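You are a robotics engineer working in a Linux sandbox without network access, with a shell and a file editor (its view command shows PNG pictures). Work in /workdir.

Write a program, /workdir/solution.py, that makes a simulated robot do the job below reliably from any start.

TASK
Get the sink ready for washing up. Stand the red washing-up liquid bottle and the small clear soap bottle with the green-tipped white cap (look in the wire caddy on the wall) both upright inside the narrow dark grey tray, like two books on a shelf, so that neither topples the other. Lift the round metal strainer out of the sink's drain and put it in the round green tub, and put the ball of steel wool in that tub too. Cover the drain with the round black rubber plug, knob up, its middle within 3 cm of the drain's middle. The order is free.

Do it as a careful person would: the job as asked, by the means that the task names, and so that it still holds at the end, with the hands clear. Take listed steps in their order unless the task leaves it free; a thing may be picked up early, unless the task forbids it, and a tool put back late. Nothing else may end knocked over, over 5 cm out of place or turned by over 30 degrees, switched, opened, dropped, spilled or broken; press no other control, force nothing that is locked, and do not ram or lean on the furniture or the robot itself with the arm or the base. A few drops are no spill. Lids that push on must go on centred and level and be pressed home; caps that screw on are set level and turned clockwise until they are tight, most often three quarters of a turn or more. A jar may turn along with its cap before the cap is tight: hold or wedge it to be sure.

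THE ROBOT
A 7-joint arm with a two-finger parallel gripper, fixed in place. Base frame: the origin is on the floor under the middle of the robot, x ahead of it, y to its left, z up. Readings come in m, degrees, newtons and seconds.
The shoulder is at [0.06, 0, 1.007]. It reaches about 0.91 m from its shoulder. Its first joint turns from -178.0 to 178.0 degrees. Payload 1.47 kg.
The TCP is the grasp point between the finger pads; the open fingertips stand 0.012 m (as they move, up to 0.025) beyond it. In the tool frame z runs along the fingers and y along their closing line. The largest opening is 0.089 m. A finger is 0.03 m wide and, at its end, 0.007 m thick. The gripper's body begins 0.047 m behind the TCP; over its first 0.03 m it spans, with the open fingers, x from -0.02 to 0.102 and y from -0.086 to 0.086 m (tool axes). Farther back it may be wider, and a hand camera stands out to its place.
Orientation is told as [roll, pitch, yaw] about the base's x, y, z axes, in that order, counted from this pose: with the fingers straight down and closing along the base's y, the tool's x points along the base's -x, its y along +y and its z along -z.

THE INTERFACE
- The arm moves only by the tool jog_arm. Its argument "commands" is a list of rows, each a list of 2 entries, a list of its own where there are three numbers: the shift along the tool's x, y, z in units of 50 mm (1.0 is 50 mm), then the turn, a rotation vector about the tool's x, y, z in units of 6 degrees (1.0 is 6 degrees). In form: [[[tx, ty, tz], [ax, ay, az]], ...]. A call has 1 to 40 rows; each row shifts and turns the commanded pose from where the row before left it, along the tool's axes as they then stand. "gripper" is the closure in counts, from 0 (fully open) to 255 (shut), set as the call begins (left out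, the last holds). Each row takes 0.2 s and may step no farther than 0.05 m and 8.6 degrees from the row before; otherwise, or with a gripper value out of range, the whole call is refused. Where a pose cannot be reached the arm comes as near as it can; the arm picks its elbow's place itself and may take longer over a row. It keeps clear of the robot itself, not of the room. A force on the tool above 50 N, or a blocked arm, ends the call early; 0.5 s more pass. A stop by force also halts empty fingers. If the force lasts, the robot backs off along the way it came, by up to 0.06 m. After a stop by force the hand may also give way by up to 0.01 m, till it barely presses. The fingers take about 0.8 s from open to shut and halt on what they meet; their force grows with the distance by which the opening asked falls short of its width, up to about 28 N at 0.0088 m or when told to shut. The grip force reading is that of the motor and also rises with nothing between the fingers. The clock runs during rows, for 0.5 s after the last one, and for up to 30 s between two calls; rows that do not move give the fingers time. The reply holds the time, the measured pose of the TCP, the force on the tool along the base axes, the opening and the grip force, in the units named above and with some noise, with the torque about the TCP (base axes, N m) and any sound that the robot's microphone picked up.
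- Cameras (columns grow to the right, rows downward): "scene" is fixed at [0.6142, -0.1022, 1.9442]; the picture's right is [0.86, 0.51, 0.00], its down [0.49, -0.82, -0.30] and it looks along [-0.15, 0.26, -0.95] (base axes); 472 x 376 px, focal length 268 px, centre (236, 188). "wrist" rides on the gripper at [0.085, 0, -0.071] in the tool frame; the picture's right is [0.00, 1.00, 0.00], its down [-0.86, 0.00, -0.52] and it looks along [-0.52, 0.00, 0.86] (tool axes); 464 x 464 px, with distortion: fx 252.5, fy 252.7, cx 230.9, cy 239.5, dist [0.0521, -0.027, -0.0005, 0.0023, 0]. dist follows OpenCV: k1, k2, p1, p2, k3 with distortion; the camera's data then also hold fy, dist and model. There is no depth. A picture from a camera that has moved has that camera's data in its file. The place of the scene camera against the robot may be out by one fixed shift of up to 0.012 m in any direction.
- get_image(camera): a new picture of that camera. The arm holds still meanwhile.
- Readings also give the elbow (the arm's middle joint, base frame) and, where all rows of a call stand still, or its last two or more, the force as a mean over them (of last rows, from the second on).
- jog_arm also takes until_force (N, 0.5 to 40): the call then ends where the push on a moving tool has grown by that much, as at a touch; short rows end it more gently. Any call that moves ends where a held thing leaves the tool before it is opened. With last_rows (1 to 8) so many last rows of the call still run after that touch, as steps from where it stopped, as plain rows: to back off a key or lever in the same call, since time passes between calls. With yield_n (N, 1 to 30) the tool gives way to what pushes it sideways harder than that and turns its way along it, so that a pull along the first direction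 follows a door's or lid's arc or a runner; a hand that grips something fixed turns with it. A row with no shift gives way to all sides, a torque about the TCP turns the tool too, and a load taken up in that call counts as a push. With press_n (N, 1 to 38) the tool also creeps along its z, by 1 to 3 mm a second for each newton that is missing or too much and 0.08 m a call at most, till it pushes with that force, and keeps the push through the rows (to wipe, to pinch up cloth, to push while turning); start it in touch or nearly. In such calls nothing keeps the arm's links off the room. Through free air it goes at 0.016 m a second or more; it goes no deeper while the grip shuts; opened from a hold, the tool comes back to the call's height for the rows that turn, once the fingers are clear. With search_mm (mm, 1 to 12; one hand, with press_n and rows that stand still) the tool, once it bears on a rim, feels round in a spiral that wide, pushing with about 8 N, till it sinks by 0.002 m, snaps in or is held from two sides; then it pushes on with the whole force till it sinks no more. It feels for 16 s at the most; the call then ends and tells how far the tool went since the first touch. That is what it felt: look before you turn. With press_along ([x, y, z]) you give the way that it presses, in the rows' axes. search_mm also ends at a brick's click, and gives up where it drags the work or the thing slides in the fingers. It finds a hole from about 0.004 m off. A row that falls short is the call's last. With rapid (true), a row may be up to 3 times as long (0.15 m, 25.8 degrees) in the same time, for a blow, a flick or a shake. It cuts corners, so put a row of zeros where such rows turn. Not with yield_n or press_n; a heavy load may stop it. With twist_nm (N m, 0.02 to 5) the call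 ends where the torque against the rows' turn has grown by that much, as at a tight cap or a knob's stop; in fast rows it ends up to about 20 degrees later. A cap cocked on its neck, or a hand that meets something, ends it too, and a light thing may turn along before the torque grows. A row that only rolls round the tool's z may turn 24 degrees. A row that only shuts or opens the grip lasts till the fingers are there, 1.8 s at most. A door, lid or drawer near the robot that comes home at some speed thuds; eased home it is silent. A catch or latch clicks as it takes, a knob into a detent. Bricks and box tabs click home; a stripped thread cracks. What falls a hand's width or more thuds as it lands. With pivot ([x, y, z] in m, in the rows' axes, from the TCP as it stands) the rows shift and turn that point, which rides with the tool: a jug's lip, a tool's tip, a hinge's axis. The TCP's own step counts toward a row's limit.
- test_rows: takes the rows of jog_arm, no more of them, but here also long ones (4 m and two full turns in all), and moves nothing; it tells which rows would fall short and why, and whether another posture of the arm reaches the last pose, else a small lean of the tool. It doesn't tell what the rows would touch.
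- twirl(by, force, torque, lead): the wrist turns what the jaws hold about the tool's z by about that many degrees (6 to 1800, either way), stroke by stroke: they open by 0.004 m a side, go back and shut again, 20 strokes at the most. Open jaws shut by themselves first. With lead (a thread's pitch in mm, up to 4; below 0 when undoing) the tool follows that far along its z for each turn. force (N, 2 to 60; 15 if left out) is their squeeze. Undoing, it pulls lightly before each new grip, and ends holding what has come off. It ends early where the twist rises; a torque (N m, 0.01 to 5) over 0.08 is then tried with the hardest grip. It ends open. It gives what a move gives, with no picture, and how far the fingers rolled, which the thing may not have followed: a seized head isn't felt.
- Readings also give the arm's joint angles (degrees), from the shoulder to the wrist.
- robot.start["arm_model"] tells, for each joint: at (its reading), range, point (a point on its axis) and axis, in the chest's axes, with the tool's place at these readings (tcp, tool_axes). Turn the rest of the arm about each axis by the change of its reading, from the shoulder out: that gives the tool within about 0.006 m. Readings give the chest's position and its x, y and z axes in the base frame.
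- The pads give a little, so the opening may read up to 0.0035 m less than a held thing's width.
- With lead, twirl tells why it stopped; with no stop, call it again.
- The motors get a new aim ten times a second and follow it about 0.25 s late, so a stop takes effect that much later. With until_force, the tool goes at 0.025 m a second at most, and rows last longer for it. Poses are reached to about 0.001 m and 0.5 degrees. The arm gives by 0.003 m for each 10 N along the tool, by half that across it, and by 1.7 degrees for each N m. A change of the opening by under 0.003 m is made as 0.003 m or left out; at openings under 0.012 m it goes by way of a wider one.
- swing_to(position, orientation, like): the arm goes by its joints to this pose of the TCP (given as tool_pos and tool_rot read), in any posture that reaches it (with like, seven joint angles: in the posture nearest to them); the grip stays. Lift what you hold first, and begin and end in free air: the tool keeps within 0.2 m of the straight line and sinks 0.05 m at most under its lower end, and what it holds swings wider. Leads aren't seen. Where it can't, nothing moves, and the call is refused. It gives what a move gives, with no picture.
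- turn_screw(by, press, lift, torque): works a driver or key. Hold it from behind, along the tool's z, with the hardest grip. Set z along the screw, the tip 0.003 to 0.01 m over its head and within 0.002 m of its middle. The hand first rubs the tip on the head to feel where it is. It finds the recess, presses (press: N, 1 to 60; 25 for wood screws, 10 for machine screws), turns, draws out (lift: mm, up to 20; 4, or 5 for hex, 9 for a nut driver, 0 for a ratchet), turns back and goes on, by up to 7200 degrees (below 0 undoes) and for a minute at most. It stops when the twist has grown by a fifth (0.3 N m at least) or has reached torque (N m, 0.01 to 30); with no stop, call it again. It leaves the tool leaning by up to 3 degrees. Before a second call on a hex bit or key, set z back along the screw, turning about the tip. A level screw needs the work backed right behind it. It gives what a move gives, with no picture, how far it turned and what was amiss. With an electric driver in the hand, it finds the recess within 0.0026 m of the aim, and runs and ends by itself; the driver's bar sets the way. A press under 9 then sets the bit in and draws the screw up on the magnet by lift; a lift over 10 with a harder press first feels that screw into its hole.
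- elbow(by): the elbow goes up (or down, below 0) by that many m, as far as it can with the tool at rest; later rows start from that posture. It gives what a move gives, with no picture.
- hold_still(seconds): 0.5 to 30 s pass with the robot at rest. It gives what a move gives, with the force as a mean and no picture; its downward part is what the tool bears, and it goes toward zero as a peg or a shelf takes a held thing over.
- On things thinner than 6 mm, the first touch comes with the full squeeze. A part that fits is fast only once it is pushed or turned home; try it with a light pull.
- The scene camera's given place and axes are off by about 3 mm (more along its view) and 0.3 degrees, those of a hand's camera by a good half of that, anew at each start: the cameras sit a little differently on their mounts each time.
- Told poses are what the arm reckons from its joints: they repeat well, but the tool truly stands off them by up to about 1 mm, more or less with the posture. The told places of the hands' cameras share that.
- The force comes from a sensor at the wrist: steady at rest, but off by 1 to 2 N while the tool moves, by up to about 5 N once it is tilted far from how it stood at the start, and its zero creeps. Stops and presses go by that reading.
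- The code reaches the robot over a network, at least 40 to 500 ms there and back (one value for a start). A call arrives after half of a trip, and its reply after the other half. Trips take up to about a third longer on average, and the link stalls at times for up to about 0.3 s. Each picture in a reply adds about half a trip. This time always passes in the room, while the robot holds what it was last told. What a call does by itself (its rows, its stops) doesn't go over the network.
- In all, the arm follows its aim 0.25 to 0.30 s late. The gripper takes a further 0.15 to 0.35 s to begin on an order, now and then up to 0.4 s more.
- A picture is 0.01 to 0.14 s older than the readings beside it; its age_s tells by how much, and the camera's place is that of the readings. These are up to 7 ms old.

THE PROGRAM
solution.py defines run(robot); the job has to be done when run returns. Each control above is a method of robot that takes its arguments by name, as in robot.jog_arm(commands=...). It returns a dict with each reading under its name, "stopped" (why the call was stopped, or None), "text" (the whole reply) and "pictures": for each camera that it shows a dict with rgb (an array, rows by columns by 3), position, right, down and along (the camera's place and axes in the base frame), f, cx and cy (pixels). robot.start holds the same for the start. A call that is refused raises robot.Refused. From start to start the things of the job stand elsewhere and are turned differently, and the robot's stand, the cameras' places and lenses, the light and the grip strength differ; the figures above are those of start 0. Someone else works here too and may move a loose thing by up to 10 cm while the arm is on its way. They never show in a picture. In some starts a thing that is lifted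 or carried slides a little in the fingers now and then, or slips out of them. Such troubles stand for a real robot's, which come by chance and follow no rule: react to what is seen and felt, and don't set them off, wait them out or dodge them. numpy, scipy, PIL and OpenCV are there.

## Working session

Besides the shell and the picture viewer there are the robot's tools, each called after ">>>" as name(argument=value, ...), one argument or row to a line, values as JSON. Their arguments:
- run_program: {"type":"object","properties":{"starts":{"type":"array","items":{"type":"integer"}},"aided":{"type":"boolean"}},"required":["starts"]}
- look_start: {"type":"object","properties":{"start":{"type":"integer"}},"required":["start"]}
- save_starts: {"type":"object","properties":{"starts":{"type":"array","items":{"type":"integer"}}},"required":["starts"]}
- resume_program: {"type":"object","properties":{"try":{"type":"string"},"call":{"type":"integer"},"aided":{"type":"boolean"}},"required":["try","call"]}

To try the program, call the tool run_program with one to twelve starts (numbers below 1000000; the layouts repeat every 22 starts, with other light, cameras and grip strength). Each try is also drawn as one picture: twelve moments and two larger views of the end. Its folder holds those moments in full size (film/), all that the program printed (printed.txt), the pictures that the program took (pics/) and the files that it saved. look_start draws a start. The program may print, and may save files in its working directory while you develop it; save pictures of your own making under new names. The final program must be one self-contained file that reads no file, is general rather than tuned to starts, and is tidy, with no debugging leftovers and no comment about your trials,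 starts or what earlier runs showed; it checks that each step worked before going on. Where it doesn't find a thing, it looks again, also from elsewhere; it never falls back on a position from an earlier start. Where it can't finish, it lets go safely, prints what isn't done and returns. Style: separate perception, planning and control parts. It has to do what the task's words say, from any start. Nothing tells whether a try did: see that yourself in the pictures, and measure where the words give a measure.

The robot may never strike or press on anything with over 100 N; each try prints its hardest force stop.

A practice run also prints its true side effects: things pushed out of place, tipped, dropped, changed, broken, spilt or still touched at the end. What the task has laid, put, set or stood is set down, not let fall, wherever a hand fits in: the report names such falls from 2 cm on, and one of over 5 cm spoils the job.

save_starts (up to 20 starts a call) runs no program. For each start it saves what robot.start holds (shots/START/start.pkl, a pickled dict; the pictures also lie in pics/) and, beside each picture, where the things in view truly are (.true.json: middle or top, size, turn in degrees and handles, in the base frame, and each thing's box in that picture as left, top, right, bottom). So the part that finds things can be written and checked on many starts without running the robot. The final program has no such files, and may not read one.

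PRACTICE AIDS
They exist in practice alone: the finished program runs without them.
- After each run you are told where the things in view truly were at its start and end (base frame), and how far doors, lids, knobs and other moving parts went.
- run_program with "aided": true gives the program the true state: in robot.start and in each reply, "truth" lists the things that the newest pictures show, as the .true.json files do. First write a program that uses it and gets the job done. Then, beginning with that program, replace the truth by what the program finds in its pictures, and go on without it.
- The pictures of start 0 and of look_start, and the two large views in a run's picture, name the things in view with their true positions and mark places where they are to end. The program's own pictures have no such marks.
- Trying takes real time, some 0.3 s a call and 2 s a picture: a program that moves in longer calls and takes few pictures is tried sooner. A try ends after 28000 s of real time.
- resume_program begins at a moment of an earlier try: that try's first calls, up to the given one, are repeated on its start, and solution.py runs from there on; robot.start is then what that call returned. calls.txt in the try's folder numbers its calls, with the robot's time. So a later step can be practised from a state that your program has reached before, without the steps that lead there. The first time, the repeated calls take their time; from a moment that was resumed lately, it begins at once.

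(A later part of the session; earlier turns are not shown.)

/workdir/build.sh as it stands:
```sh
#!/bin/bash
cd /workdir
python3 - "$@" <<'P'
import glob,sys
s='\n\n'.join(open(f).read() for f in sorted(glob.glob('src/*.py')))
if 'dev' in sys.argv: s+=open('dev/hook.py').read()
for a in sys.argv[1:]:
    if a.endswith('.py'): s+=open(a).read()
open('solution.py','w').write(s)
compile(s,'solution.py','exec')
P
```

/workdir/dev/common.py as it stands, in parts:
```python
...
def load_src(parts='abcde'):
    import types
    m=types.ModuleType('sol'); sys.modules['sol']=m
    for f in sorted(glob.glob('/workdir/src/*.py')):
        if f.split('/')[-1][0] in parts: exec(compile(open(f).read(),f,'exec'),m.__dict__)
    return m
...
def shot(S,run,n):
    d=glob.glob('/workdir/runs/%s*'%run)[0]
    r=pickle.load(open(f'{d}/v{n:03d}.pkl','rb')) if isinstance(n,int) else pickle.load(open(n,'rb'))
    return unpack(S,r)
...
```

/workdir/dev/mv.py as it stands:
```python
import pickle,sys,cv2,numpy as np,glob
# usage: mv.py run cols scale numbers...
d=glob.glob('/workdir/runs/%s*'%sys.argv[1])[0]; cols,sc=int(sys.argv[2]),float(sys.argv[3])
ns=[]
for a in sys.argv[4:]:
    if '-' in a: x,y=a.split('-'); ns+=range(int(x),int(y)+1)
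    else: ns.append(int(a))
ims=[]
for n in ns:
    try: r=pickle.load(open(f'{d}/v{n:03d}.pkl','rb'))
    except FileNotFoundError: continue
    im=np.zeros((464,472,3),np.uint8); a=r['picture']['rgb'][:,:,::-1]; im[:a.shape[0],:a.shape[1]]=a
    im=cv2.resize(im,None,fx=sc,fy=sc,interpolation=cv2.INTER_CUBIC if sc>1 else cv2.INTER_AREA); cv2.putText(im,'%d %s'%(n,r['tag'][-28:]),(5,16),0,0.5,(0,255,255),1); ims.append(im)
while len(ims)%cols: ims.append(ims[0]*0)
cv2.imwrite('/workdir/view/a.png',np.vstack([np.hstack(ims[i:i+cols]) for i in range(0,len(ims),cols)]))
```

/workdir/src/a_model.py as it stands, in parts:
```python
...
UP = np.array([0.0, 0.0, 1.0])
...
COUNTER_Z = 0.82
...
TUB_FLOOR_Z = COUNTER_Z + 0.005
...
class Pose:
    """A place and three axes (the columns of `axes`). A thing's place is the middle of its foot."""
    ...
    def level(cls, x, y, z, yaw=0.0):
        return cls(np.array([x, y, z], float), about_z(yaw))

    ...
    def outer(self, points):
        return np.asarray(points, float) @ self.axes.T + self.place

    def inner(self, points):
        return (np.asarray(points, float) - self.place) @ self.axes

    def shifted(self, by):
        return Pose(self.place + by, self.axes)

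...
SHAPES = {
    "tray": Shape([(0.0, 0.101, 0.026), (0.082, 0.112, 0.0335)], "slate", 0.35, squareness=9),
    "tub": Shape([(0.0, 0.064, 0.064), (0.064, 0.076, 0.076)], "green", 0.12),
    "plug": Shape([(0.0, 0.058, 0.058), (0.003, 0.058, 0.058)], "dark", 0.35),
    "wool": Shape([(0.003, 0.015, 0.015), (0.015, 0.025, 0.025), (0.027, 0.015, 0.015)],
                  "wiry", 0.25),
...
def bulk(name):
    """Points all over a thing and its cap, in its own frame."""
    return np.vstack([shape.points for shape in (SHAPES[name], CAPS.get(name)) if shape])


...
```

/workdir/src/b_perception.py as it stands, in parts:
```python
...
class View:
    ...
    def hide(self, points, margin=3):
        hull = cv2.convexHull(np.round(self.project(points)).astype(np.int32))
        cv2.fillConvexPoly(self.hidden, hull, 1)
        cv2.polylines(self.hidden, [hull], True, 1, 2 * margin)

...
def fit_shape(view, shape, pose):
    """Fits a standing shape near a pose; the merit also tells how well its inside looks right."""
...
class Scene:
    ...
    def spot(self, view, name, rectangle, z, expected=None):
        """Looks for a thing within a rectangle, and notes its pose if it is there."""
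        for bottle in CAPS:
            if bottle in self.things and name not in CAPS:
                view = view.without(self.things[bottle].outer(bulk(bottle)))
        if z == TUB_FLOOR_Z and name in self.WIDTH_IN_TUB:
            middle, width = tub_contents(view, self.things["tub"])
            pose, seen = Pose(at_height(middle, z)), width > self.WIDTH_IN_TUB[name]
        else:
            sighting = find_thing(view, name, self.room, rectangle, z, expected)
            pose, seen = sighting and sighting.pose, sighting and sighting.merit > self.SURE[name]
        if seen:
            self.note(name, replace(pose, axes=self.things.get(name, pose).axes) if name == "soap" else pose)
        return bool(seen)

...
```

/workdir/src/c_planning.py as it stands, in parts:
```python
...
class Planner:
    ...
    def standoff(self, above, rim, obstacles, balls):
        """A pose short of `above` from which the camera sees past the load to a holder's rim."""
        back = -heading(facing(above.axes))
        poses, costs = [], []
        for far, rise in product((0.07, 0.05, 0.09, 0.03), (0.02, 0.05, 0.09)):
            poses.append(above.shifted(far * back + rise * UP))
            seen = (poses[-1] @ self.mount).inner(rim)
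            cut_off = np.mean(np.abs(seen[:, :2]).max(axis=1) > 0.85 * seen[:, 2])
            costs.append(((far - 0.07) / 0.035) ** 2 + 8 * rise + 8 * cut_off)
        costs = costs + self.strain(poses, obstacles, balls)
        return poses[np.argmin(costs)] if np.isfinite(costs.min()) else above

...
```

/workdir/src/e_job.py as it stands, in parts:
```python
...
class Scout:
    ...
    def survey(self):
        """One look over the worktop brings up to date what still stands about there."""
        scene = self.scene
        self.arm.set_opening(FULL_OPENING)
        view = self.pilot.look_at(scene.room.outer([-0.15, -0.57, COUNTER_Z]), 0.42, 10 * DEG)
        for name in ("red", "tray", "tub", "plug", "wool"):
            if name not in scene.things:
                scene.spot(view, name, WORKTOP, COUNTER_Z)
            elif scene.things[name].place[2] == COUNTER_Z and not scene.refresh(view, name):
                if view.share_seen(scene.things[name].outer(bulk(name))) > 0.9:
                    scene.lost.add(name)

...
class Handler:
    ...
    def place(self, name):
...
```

```bash
cd /workdir && python3 dev/mv.py 011_start18 2 1.3 1 7 10 13; python3 - <<'P'
import sys; sys.path.insert(0,'dev')
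from common import *
S=load_src('abc')
for n in (1,7,10,13):
    r=shot(S,'011_start18',n); print(n,r['room'] and r['room'].place,{k:(p.place.round(3).tolist(),round(np.degrees(p.yaw))) for k,p in r['things'].items()})
P
```

```text
1 None {}
7 [0.5482 0.0474 0.    ] {'red': ([0.238, -0.544, 0.82], 41), 'tray': ([0.405, -0.406, 0.82], 90), 'tub': ([0.326, -0.73, 0.82], 0), 'plug': ([0.266, -0.364, 0.82], -1), 'strainer': ([0.548, 0.047, 0.616], 0), 'soap': ([0.747, 0.1, 0.943], 88)}
10 [0.5482 0.0474 0.    ] {'red': ([0.238, -0.544, 0.82], 41), 'tray': ([0.405, -0.406, 0.82], 90), 'tub': ([0.326, -0.73, 0.82], 0), 'plug': ([0.266, -0.364, 0.82], -1), 'strainer': ([0.548, 0.047, 0.616], 0), 'wool': ([0.497, -0.609, 0.82], 1)}
13 [0.5482 0.0474 0.    ] {'red': ([0.238, -0.544, 0.82], 41), 'tray': ([0.405, -0.406, 0.82], 90), 'tub': ([0.326, -0.73, 0.82], 0), 'plug': ([0.266, -0.364, 0.82], -1), 'strainer': ([0.548, 0.047, 0.616], 0), 'wool': ([0.497, -0.609, 0.82], 1), 'soap': ([0.531, -0.465, 0.82], 90)}
```

View /workdir/view/a.png

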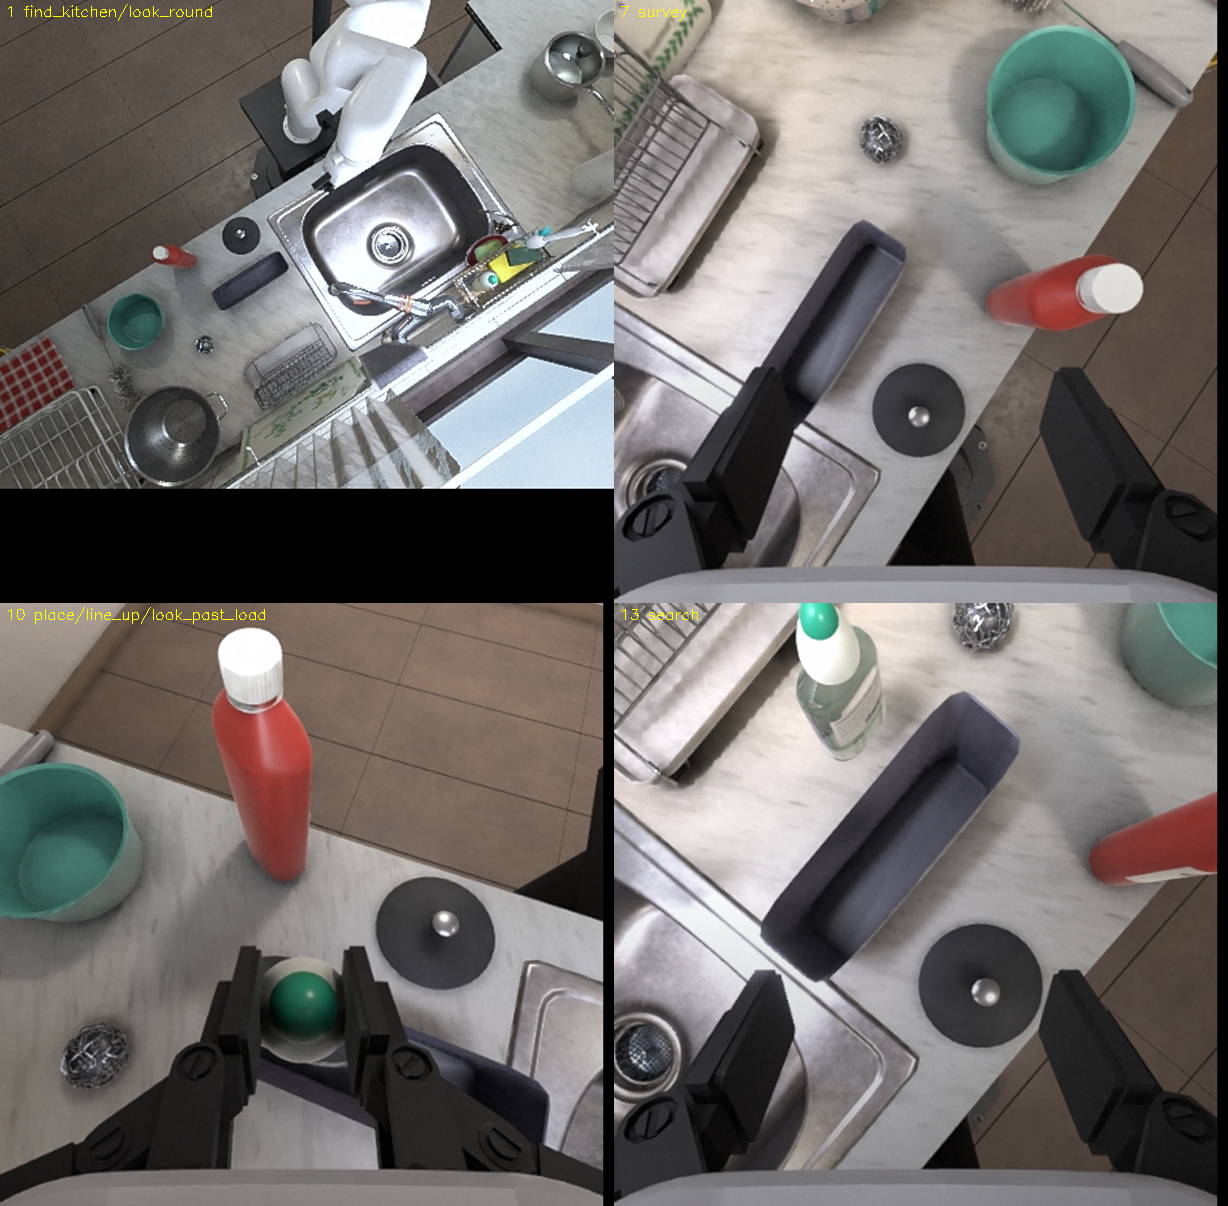

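```bash
cd /workdir && python3 - <<'P'
import sys; sys.path.insert(0,'dev')
from common import *
S=load_src('abc')
r=shot(S,'011_start18',7); print([repr(p.place[2]) for p in r['things'].values()])
P
for f in runs/0{08,09,10,11}*/log.txt; do grep -H -B4 "slipped" $f | grep "w 0\.\|slipped\|picked" | head -4 | cut -c6-170; done; grep -h -A1 "picked red" runs/011_start0/log.txt; ls runs/011_start10; grep -n "" runs/011_start10/calls.txt | sed -n 48,60p | cut -c1-200
```

```text
['np.float64(0.8199999999999996)', 'np.float64(0.8199999999999997)', 'np.float64(0.8199999999999997)', 'np.float64(0.8199999999999997)', 'np.float64(0.616)', 'np.float64(0.943)']
008_start10/log.txt-  83.2    jog_arm [0.2926, -0.42, 1.0375] w 0.0304 F [0.2, -0.2, -0.2]  
008_start10/log.txt-  85.3    jog_arm [0.2926, -0.4197, 1.0675] w 0.0 F [0.1, -0.3, -0.3]  stopped in row 6: the held thing left the tool; the commanded pose is now 
008_start10/log.txt:  85.3 SETBACK in pick the red slipped
010_start11/log.txt-  89.1    jog_arm [0.7423, 0.1454, 1.0611] w 0.0307 F [-0.3, 0.2, 0.7]  
010_start11/log.txt-  92.5    jog_arm [0.7423, 0.145, 1.1294] w 0.0 F [-0.2, -0.2, 0.0]  stopped in row 13: the held thing left the tool; the commanded pose is now t
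010_start11/log.txt:  92.5 SETBACK in pick the soap slipped
010_start11/log.txt- 180.5    jog_arm [0.3464, -0.4934, 1.0361] w 0.0305 F [0.0, -0.4, -0.2]  
010_start7/log.txt- 111.5    jog_arm [0.2815, -0.5167, 1.0372] w 0.0302 F [0.6, 0.6, 0.2]  
010_start7/log.txt- 113.5 picked red cpu 0.5
010_start7/log.txt- 115.3    swing_to [0.4113, -0.4774, 1.1687] w 0.0 F [4.5, 3.8, -0.3]  the held thing left the tool; the commanded pose is now the measured one
010_start7/log.txt: 115.3 SETBACK in line_up the red slipped
011_start10/log.txt-  97.1    jog_arm [0.2918, -0.419, 1.037] w 0.0304 F [0.4, -0.2, -0.1]  
011_start10/log.txt-  99.4    jog_arm [0.2923, -0.4189, 1.0846] w 0.0059 F [0.2, -0.2, -0.2]  stopped in row 9: the held thing left the tool; the commanded pose is n
011_start10/log.txt:  99.4 SETBACK in pick the red slipped
 144.8 picked red cpu 0.9
 147.4   pic 23 place/line_up/look_past_load
calls.txt
film
film.png
log.txt
pics
printed.txt
solution.py
v001.pkl
v002.pkl
v003.pkl
v004.pkl
v005.pkl
v006.pkl
v007.pkl
v008.pkl
v009.pkl
v010.pkl
v011.pkl
v012.pkl
v013.pkl
v014.pkl
v015.pkl
v016.pkl
v017.pkl
v018.pkl
v019.pkl
v020.pkl
v021.pkl
v022.pkl
v023.pkl
v024.pkl
v025.pkl
v026.pkl
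v027.pkl
v028.pkl
v029.pkl
v030.pkl
v031.pkl
v032.pkl
v033.pkl
v034.pkl
v035.pkl
v036.pkl
v037.pkl
v038.pkl
v039.pkl
v040.pkl
v041.pkl
v042.pkl
v043.pkl
48:48 86.5 s jog_arm
49:49 87.3 s swing_to
50:50 87.4 s get_image
51:51 88.3 s jog_arm
52:52 90.4 s jog_arm
53:53 90.5 s get_image
54:54 92.6 s jog_arm
55:55 94.7 s jog_arm
56:56 97.1 s jog_arm
57:57 99.4 s jog_arm
58:58 101.8 s jog_arm
59:59 104.0 s jog_arm
60:60 104.0 s get_image
```

```bash
cd /workdir && for f in runs/0{09,10,11}*/log.txt; do echo -n "$(basename $(dirname $f) | sed s/_start/:/) "; awk '/ lined /{for(i=1;i<=NF;i++) if($i=="err"){printf "%s(%s) ", $3, $(i+3)}} / lowered /{printf "[%s] ", $4} /SETBACK in (pick|place).*slipped/{printf "SLIP "}' $f; echo; done; grep -B3 -A8 "SETBACK in line_up the red" runs/010_start11/log.txt | cut -c1-150
```

```text
009:15 soap(-0.4) [-0.3] red(-0.8) [0.2] wool(0.9) [-4.4] strainer(-1.0) [27.7] plug(-0.2) [-1.3] 
009:17 soap(-0.5) [-0.5] red(2.7) [3.8] strainer(-0.3) [-1.2] plug(-0.5) [-1.3] 
009:5 soap(-0.8) [-0.8] red(-1.0) [-1.2] wool(-0.6) [-5.0] strainer(-0.1) [26.3] plug(-0.1) [-1.0] 
009:6 soap(-0.1) [-0.4] red(3.1) [3.9] wool(0.9) [-3.6] strainer(0.2) [17.5] plug(0.7) [-0.9] 
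010:1 wool(-0.6) [-4.7] soap(-0.5) [-0.5] red(1.7) [1.8] strainer(-1.0) [10.5] plug(0.3) [-0.9] 
010:11 wool(0.6) [-3.7] SLIP soap(15.9) [16.3] SLIP red(-3.9) [76.4] red(-1.1) [76.0] red(1.5) [2.2] strainer(0.1) [20.8] plug(3.2) [2.0] 
010:12 wool(0.1) [-4.1] soap(-0.7) [-0.6] red(1.0) [1.6] strainer(0.2) [17.4] plug(0.3) [-0.9] 
010:13 wool(-1.8) [-3.9] soap(-0.6) [-0.4] red(0.9) [0.5] strainer(-0.7) [28.1] plug(-0.4) [-1.3] 
010:17 wool(0.0) [-4.4] soap(-0.6) [-0.5] red(3.6) [4.9] strainer(0.7) [18.1] plug(0.3) [-1.0] 
010:7 soap(-0.5) [-0.2] SLIP red(-0.2) [-1.1] wool(2.3) [0.2] strainer(3.2) [15.2] plug(2.2) [0.8] 
010:8 wool(7.7) [8.9] soap(-1.0) [-0.7] red(3.9) [4.3] strainer(3.8) [31.6] plug(4.0) [3.0] 
010:9 wool(-0.5) [-3.6] soap(-0.7) [-0.9] [-0.2] red(0.5) [0.4] strainer(-1.2) [20.7] plug(3.0) [3.8] 
011:0 wool(-0.1) [-4.6] soap(-0.3) [-0.5] red(0.7) [-0.3] strainer(-0.4) [27.4] plug(-0.5) [-1.1] 
011:10 soap(-0.6) [-0.1] SLIP red(0.1) [0.2] wool(0.2) [-2.5] strainer(0.5) [28.3] plug(5.6) [4.4] 
011:14 soap(-1.3) [-0.4] red(-0.2) [-0.1] wool(-0.2) [-3.8] strainer(-0.0) [17.4] plug(-0.2) [-1.0] 
011:16 wool(0.1) [-4.0] soap(-1.2) [-0.6] red(-0.8) [0.3] strainer(-0.2) [15.8] plug(0.3) [-0.9] 
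011:18 [-0.2] soap(-0.2) [0.0] red(0.1) [0.1] wool(0.5) [-3.5] strainer(2.9) [20.6] plug(5.9) [4.5] 
011:19 soap(-1.0) [-0.1] red(0.0) [1.8] wool(0.3) [-3.3] strainer(3.0) [21.7] plug(6.9) [7.2] 
011:2 soap(-1.0) [-0.6] red(-0.4) [0.1] wool(-0.3) [-1.9] strainer(-0.5) [16.4] plug(0.0) [-0.9] 
011:20 wool(-1.6) [-4.4] soap(-1.3) [-0.6] red(-0.4) [0.4] strainer(-0.3) [20.1] plug(2.7) [2.3] 
011:21 soap(-1.0) [-0.9] red(0.9) [0.2] wool(0.3) [-3.9] strainer(-0.4) [28.4] plug(0.0) [-0.8] 
011:3 soap(-0.6) [-0.4] red(-0.5) [0.0] wool(0.5) [-4.3] strainer(0.5) [18.0] plug(0.4) [-1.0] 
011:4 wool(0.4) [-3.6] soap(-1.3) [-0.5] red(0.3) [0.1] strainer(-1.4) [15.1] plug(0.5) [-0.9] 
 180.5    jog_arm [0.3464, -0.4934, 1.0361] w 0.0305 F [0.0, -0.4, -0.2]  
 182.4 picked red cpu 0.5
 184.2    swing_to [0.3914, -0.3937, 1.1503] w 0.0 F [-0.2, 0.0, 0.3]  the held thing left the tool; the commanded pose is now the measured one
 184.2 SETBACK in line_up the red slipped
 184.2 SETBACK in place the red slipped
 186.9    REST red [0.43, -0.406, 0.921] tilt 21
 189.2   pic 26 free_hand/release
 189.2     find red 0.04 sup 0.20 vis 0.76 err -31.8 2.3 0.5 yaw 18.7 truetilt 21
 189.2 FREED
 193.6   pic 27 survey
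 193.6     find red 0.04 sup 0.30 vis 0.63 err -23.2 5.9 0.5 yaw -74.5 truetilt 21
 193.6     find red 0.24 sup 0.50 vis 0.83 err 16.5 0.7 0.5 yaw -1.2 truetilt 21
```

```bash
cd /workdir && python3 - <<'P'
import re
def sub(f,a,b):
    s=open(f).read(); assert a in s,(f,a); open(f,'w').write(s.replace(a,b))
sub('src/e_job.py',"elif scene.things[name].place[2] == COUNTER_Z and not","elif np.isclose(scene.things[name].place[2], COUNTER_Z) and not")
sub('src/b_perception.py',"if z == TUB_FLOOR_Z and name","if np.isclose(z, TUB_FLOOR_Z) and name")
sub('src/c_planning.py','''product((0.07, 0.05, 0.09, 0.03), (0.02, 0.05, 0.09)):
            poses.append(above.shifted(far * back + rise * UP))
            seen = (poses[-1] @ self.mount).inner(rim)
            cut_off = np.mean(np.abs(seen[:, :2]).max(axis=1) > 0.85 * seen[:, 2])
            costs.append(((far - 0.07) / 0.035) ** 2 + 8 * rise + 8 * cut_off)''','''product((0.03, 0.05, 0.07, 0.09, 0.12), (0.02, 0.05, 0.09)):
            poses.append(above.shifted(far * back + rise * UP))
            x, y, depth = (poses[-1] @ self.mount).inner(rim).T
            cut_off = np.maximum(np.abs(x), np.abs(y)) > 0.85 * depth
            behind_hand = y > np.maximum(0.1 * depth, 0.7 * np.abs(x))
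            costs.append(((far - 0.07) / 0.035) ** 2 + 8 * rise + 8 * np.mean(cut_off | behind_hand))''')
P
grep -n "== .*_Z\|_Z ==" src/*.py; python3 - <<'P'
import sys; sys.path.insert(0,'/workdir/dev')
from common import *
S=load_src('abc')
r=shot(S,'011_start18',10); v=r['view']; v.hide((r['tool']@r['load'].pose).outer(S.bulk('soap')),margin=8)
print(S.fit_shape(v,S.SHAPES['tray'],S.Pose.level(0.422,-0.398,0.82,np.pi/2)))
P
grep -h -A2 "place/line_up/look_past" runs/011*/log.txt | grep "find t[ru][ab]y\? " | awk '{print $3,$6,$8}' | sort -k1,1 -k2,2n | awk '{printf "%s:%s/%s ", substr($1,1,3),$2,$3}'; ./build.sh dev
```

```text
src/b_perception.py:547:            z = STRAINER_SEAT_Z if name == "strainer" else DRAIN_Z
Sighting(pose=Pose(place=array([ 0.4208, -0.398 ,  0.82  ]), axes=array([[-0.0038, -1.    ,  0.    ],
       [ 1.    , -0.0038,  0.    ],
       [ 0.    ,  0.    ,  1.    ]])), support=0.0, visible=0.1111111111111111)
tra:0.00/0.17 tra:0.00/0.19 tra:0.00/0.22 tra:0.00/0.23 tra:0.00/0.23 tra:0.00/0.23 tra:0.05/0.26 tra:0.14/0.16 tra:0.15/0.52 tra:0.16/0.28 tra:0.17/0.49 tra:0.72/0.80 tra:0.77/0.17 tra:0.81/0.62 tra:0.82/0.50 tra:0.84/0.59 tra:0.86/0.82 tra:0.86/0.83 tra:0.86/0.97 tra:0.87/0.87 tra:0.87/0.91 tra:0.90/0.41 tra:0.90/0.87 tra:0.91/0.53 tra:0.91/0.97 tra:0.92/0.89 tra:0.94/0.41 tra:0.94/0.43 tra:0.94/0.56 tra:0.94/0.58 tra:0.97/0.31 tra:0.97/0.53 tra:0.97/0.54 tra:0.98/0.58 tra:0.98/0.62 tra:0.98/0.67 tra:0.98/0.91 tra:0.99/0.52 tra:0.99/0.56 tra:0.99/0.84 tra:0.99/0.89 tra:1.00/0.52 tra:1.00/0.54 tra:1.00/0.57 tra:1.00/0.57 tra:1.00/0.72 tub:0.00/0.68 tub:0.61/0.64 tub:0.64/0.77 tub:0.66/0.72 tub:0.67/0.77 tub:0.71/0.64 tub:0.74/0.64 tub:0.75/0.62 tub:0.75/0.68 tub:0.76/0.73 tub:0.78/0.67 tub:0.79/0.69 tub:0.80/0.79 tub:0.86/0.62 tub:0.87/0.79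 tub:0.90/0.47 tub:0.91/0.61 tub:0.92/0.44 tub:0.94/0.69 tub:0.95/0.64 tub:0.95/0.66 tub:0.97/0.64 tub:0.98/0.47 tub:0.98/0.57 tub:0.99/0.74 tub:0.99/0.78 tub:0.99/0.79 tub:1.00/0.42 tub:1.00/0.43 tub:1.00/0.49 tub:1.00/0.62 tub:1.00/0.63 tub:1.00/0.64 tub:1.00/0.64 tub:1.00/0.64 tub:1.00/0.70 tub:1.00/0.70 tub:1.00/0.74 tub:1.00/0.76 tub:1.00/0.76 tub:1.00/0.77 tub:1.00/0.77 tub:1.00/0.79 tub:1.00/0.79 tub:1.00/0.80 
```

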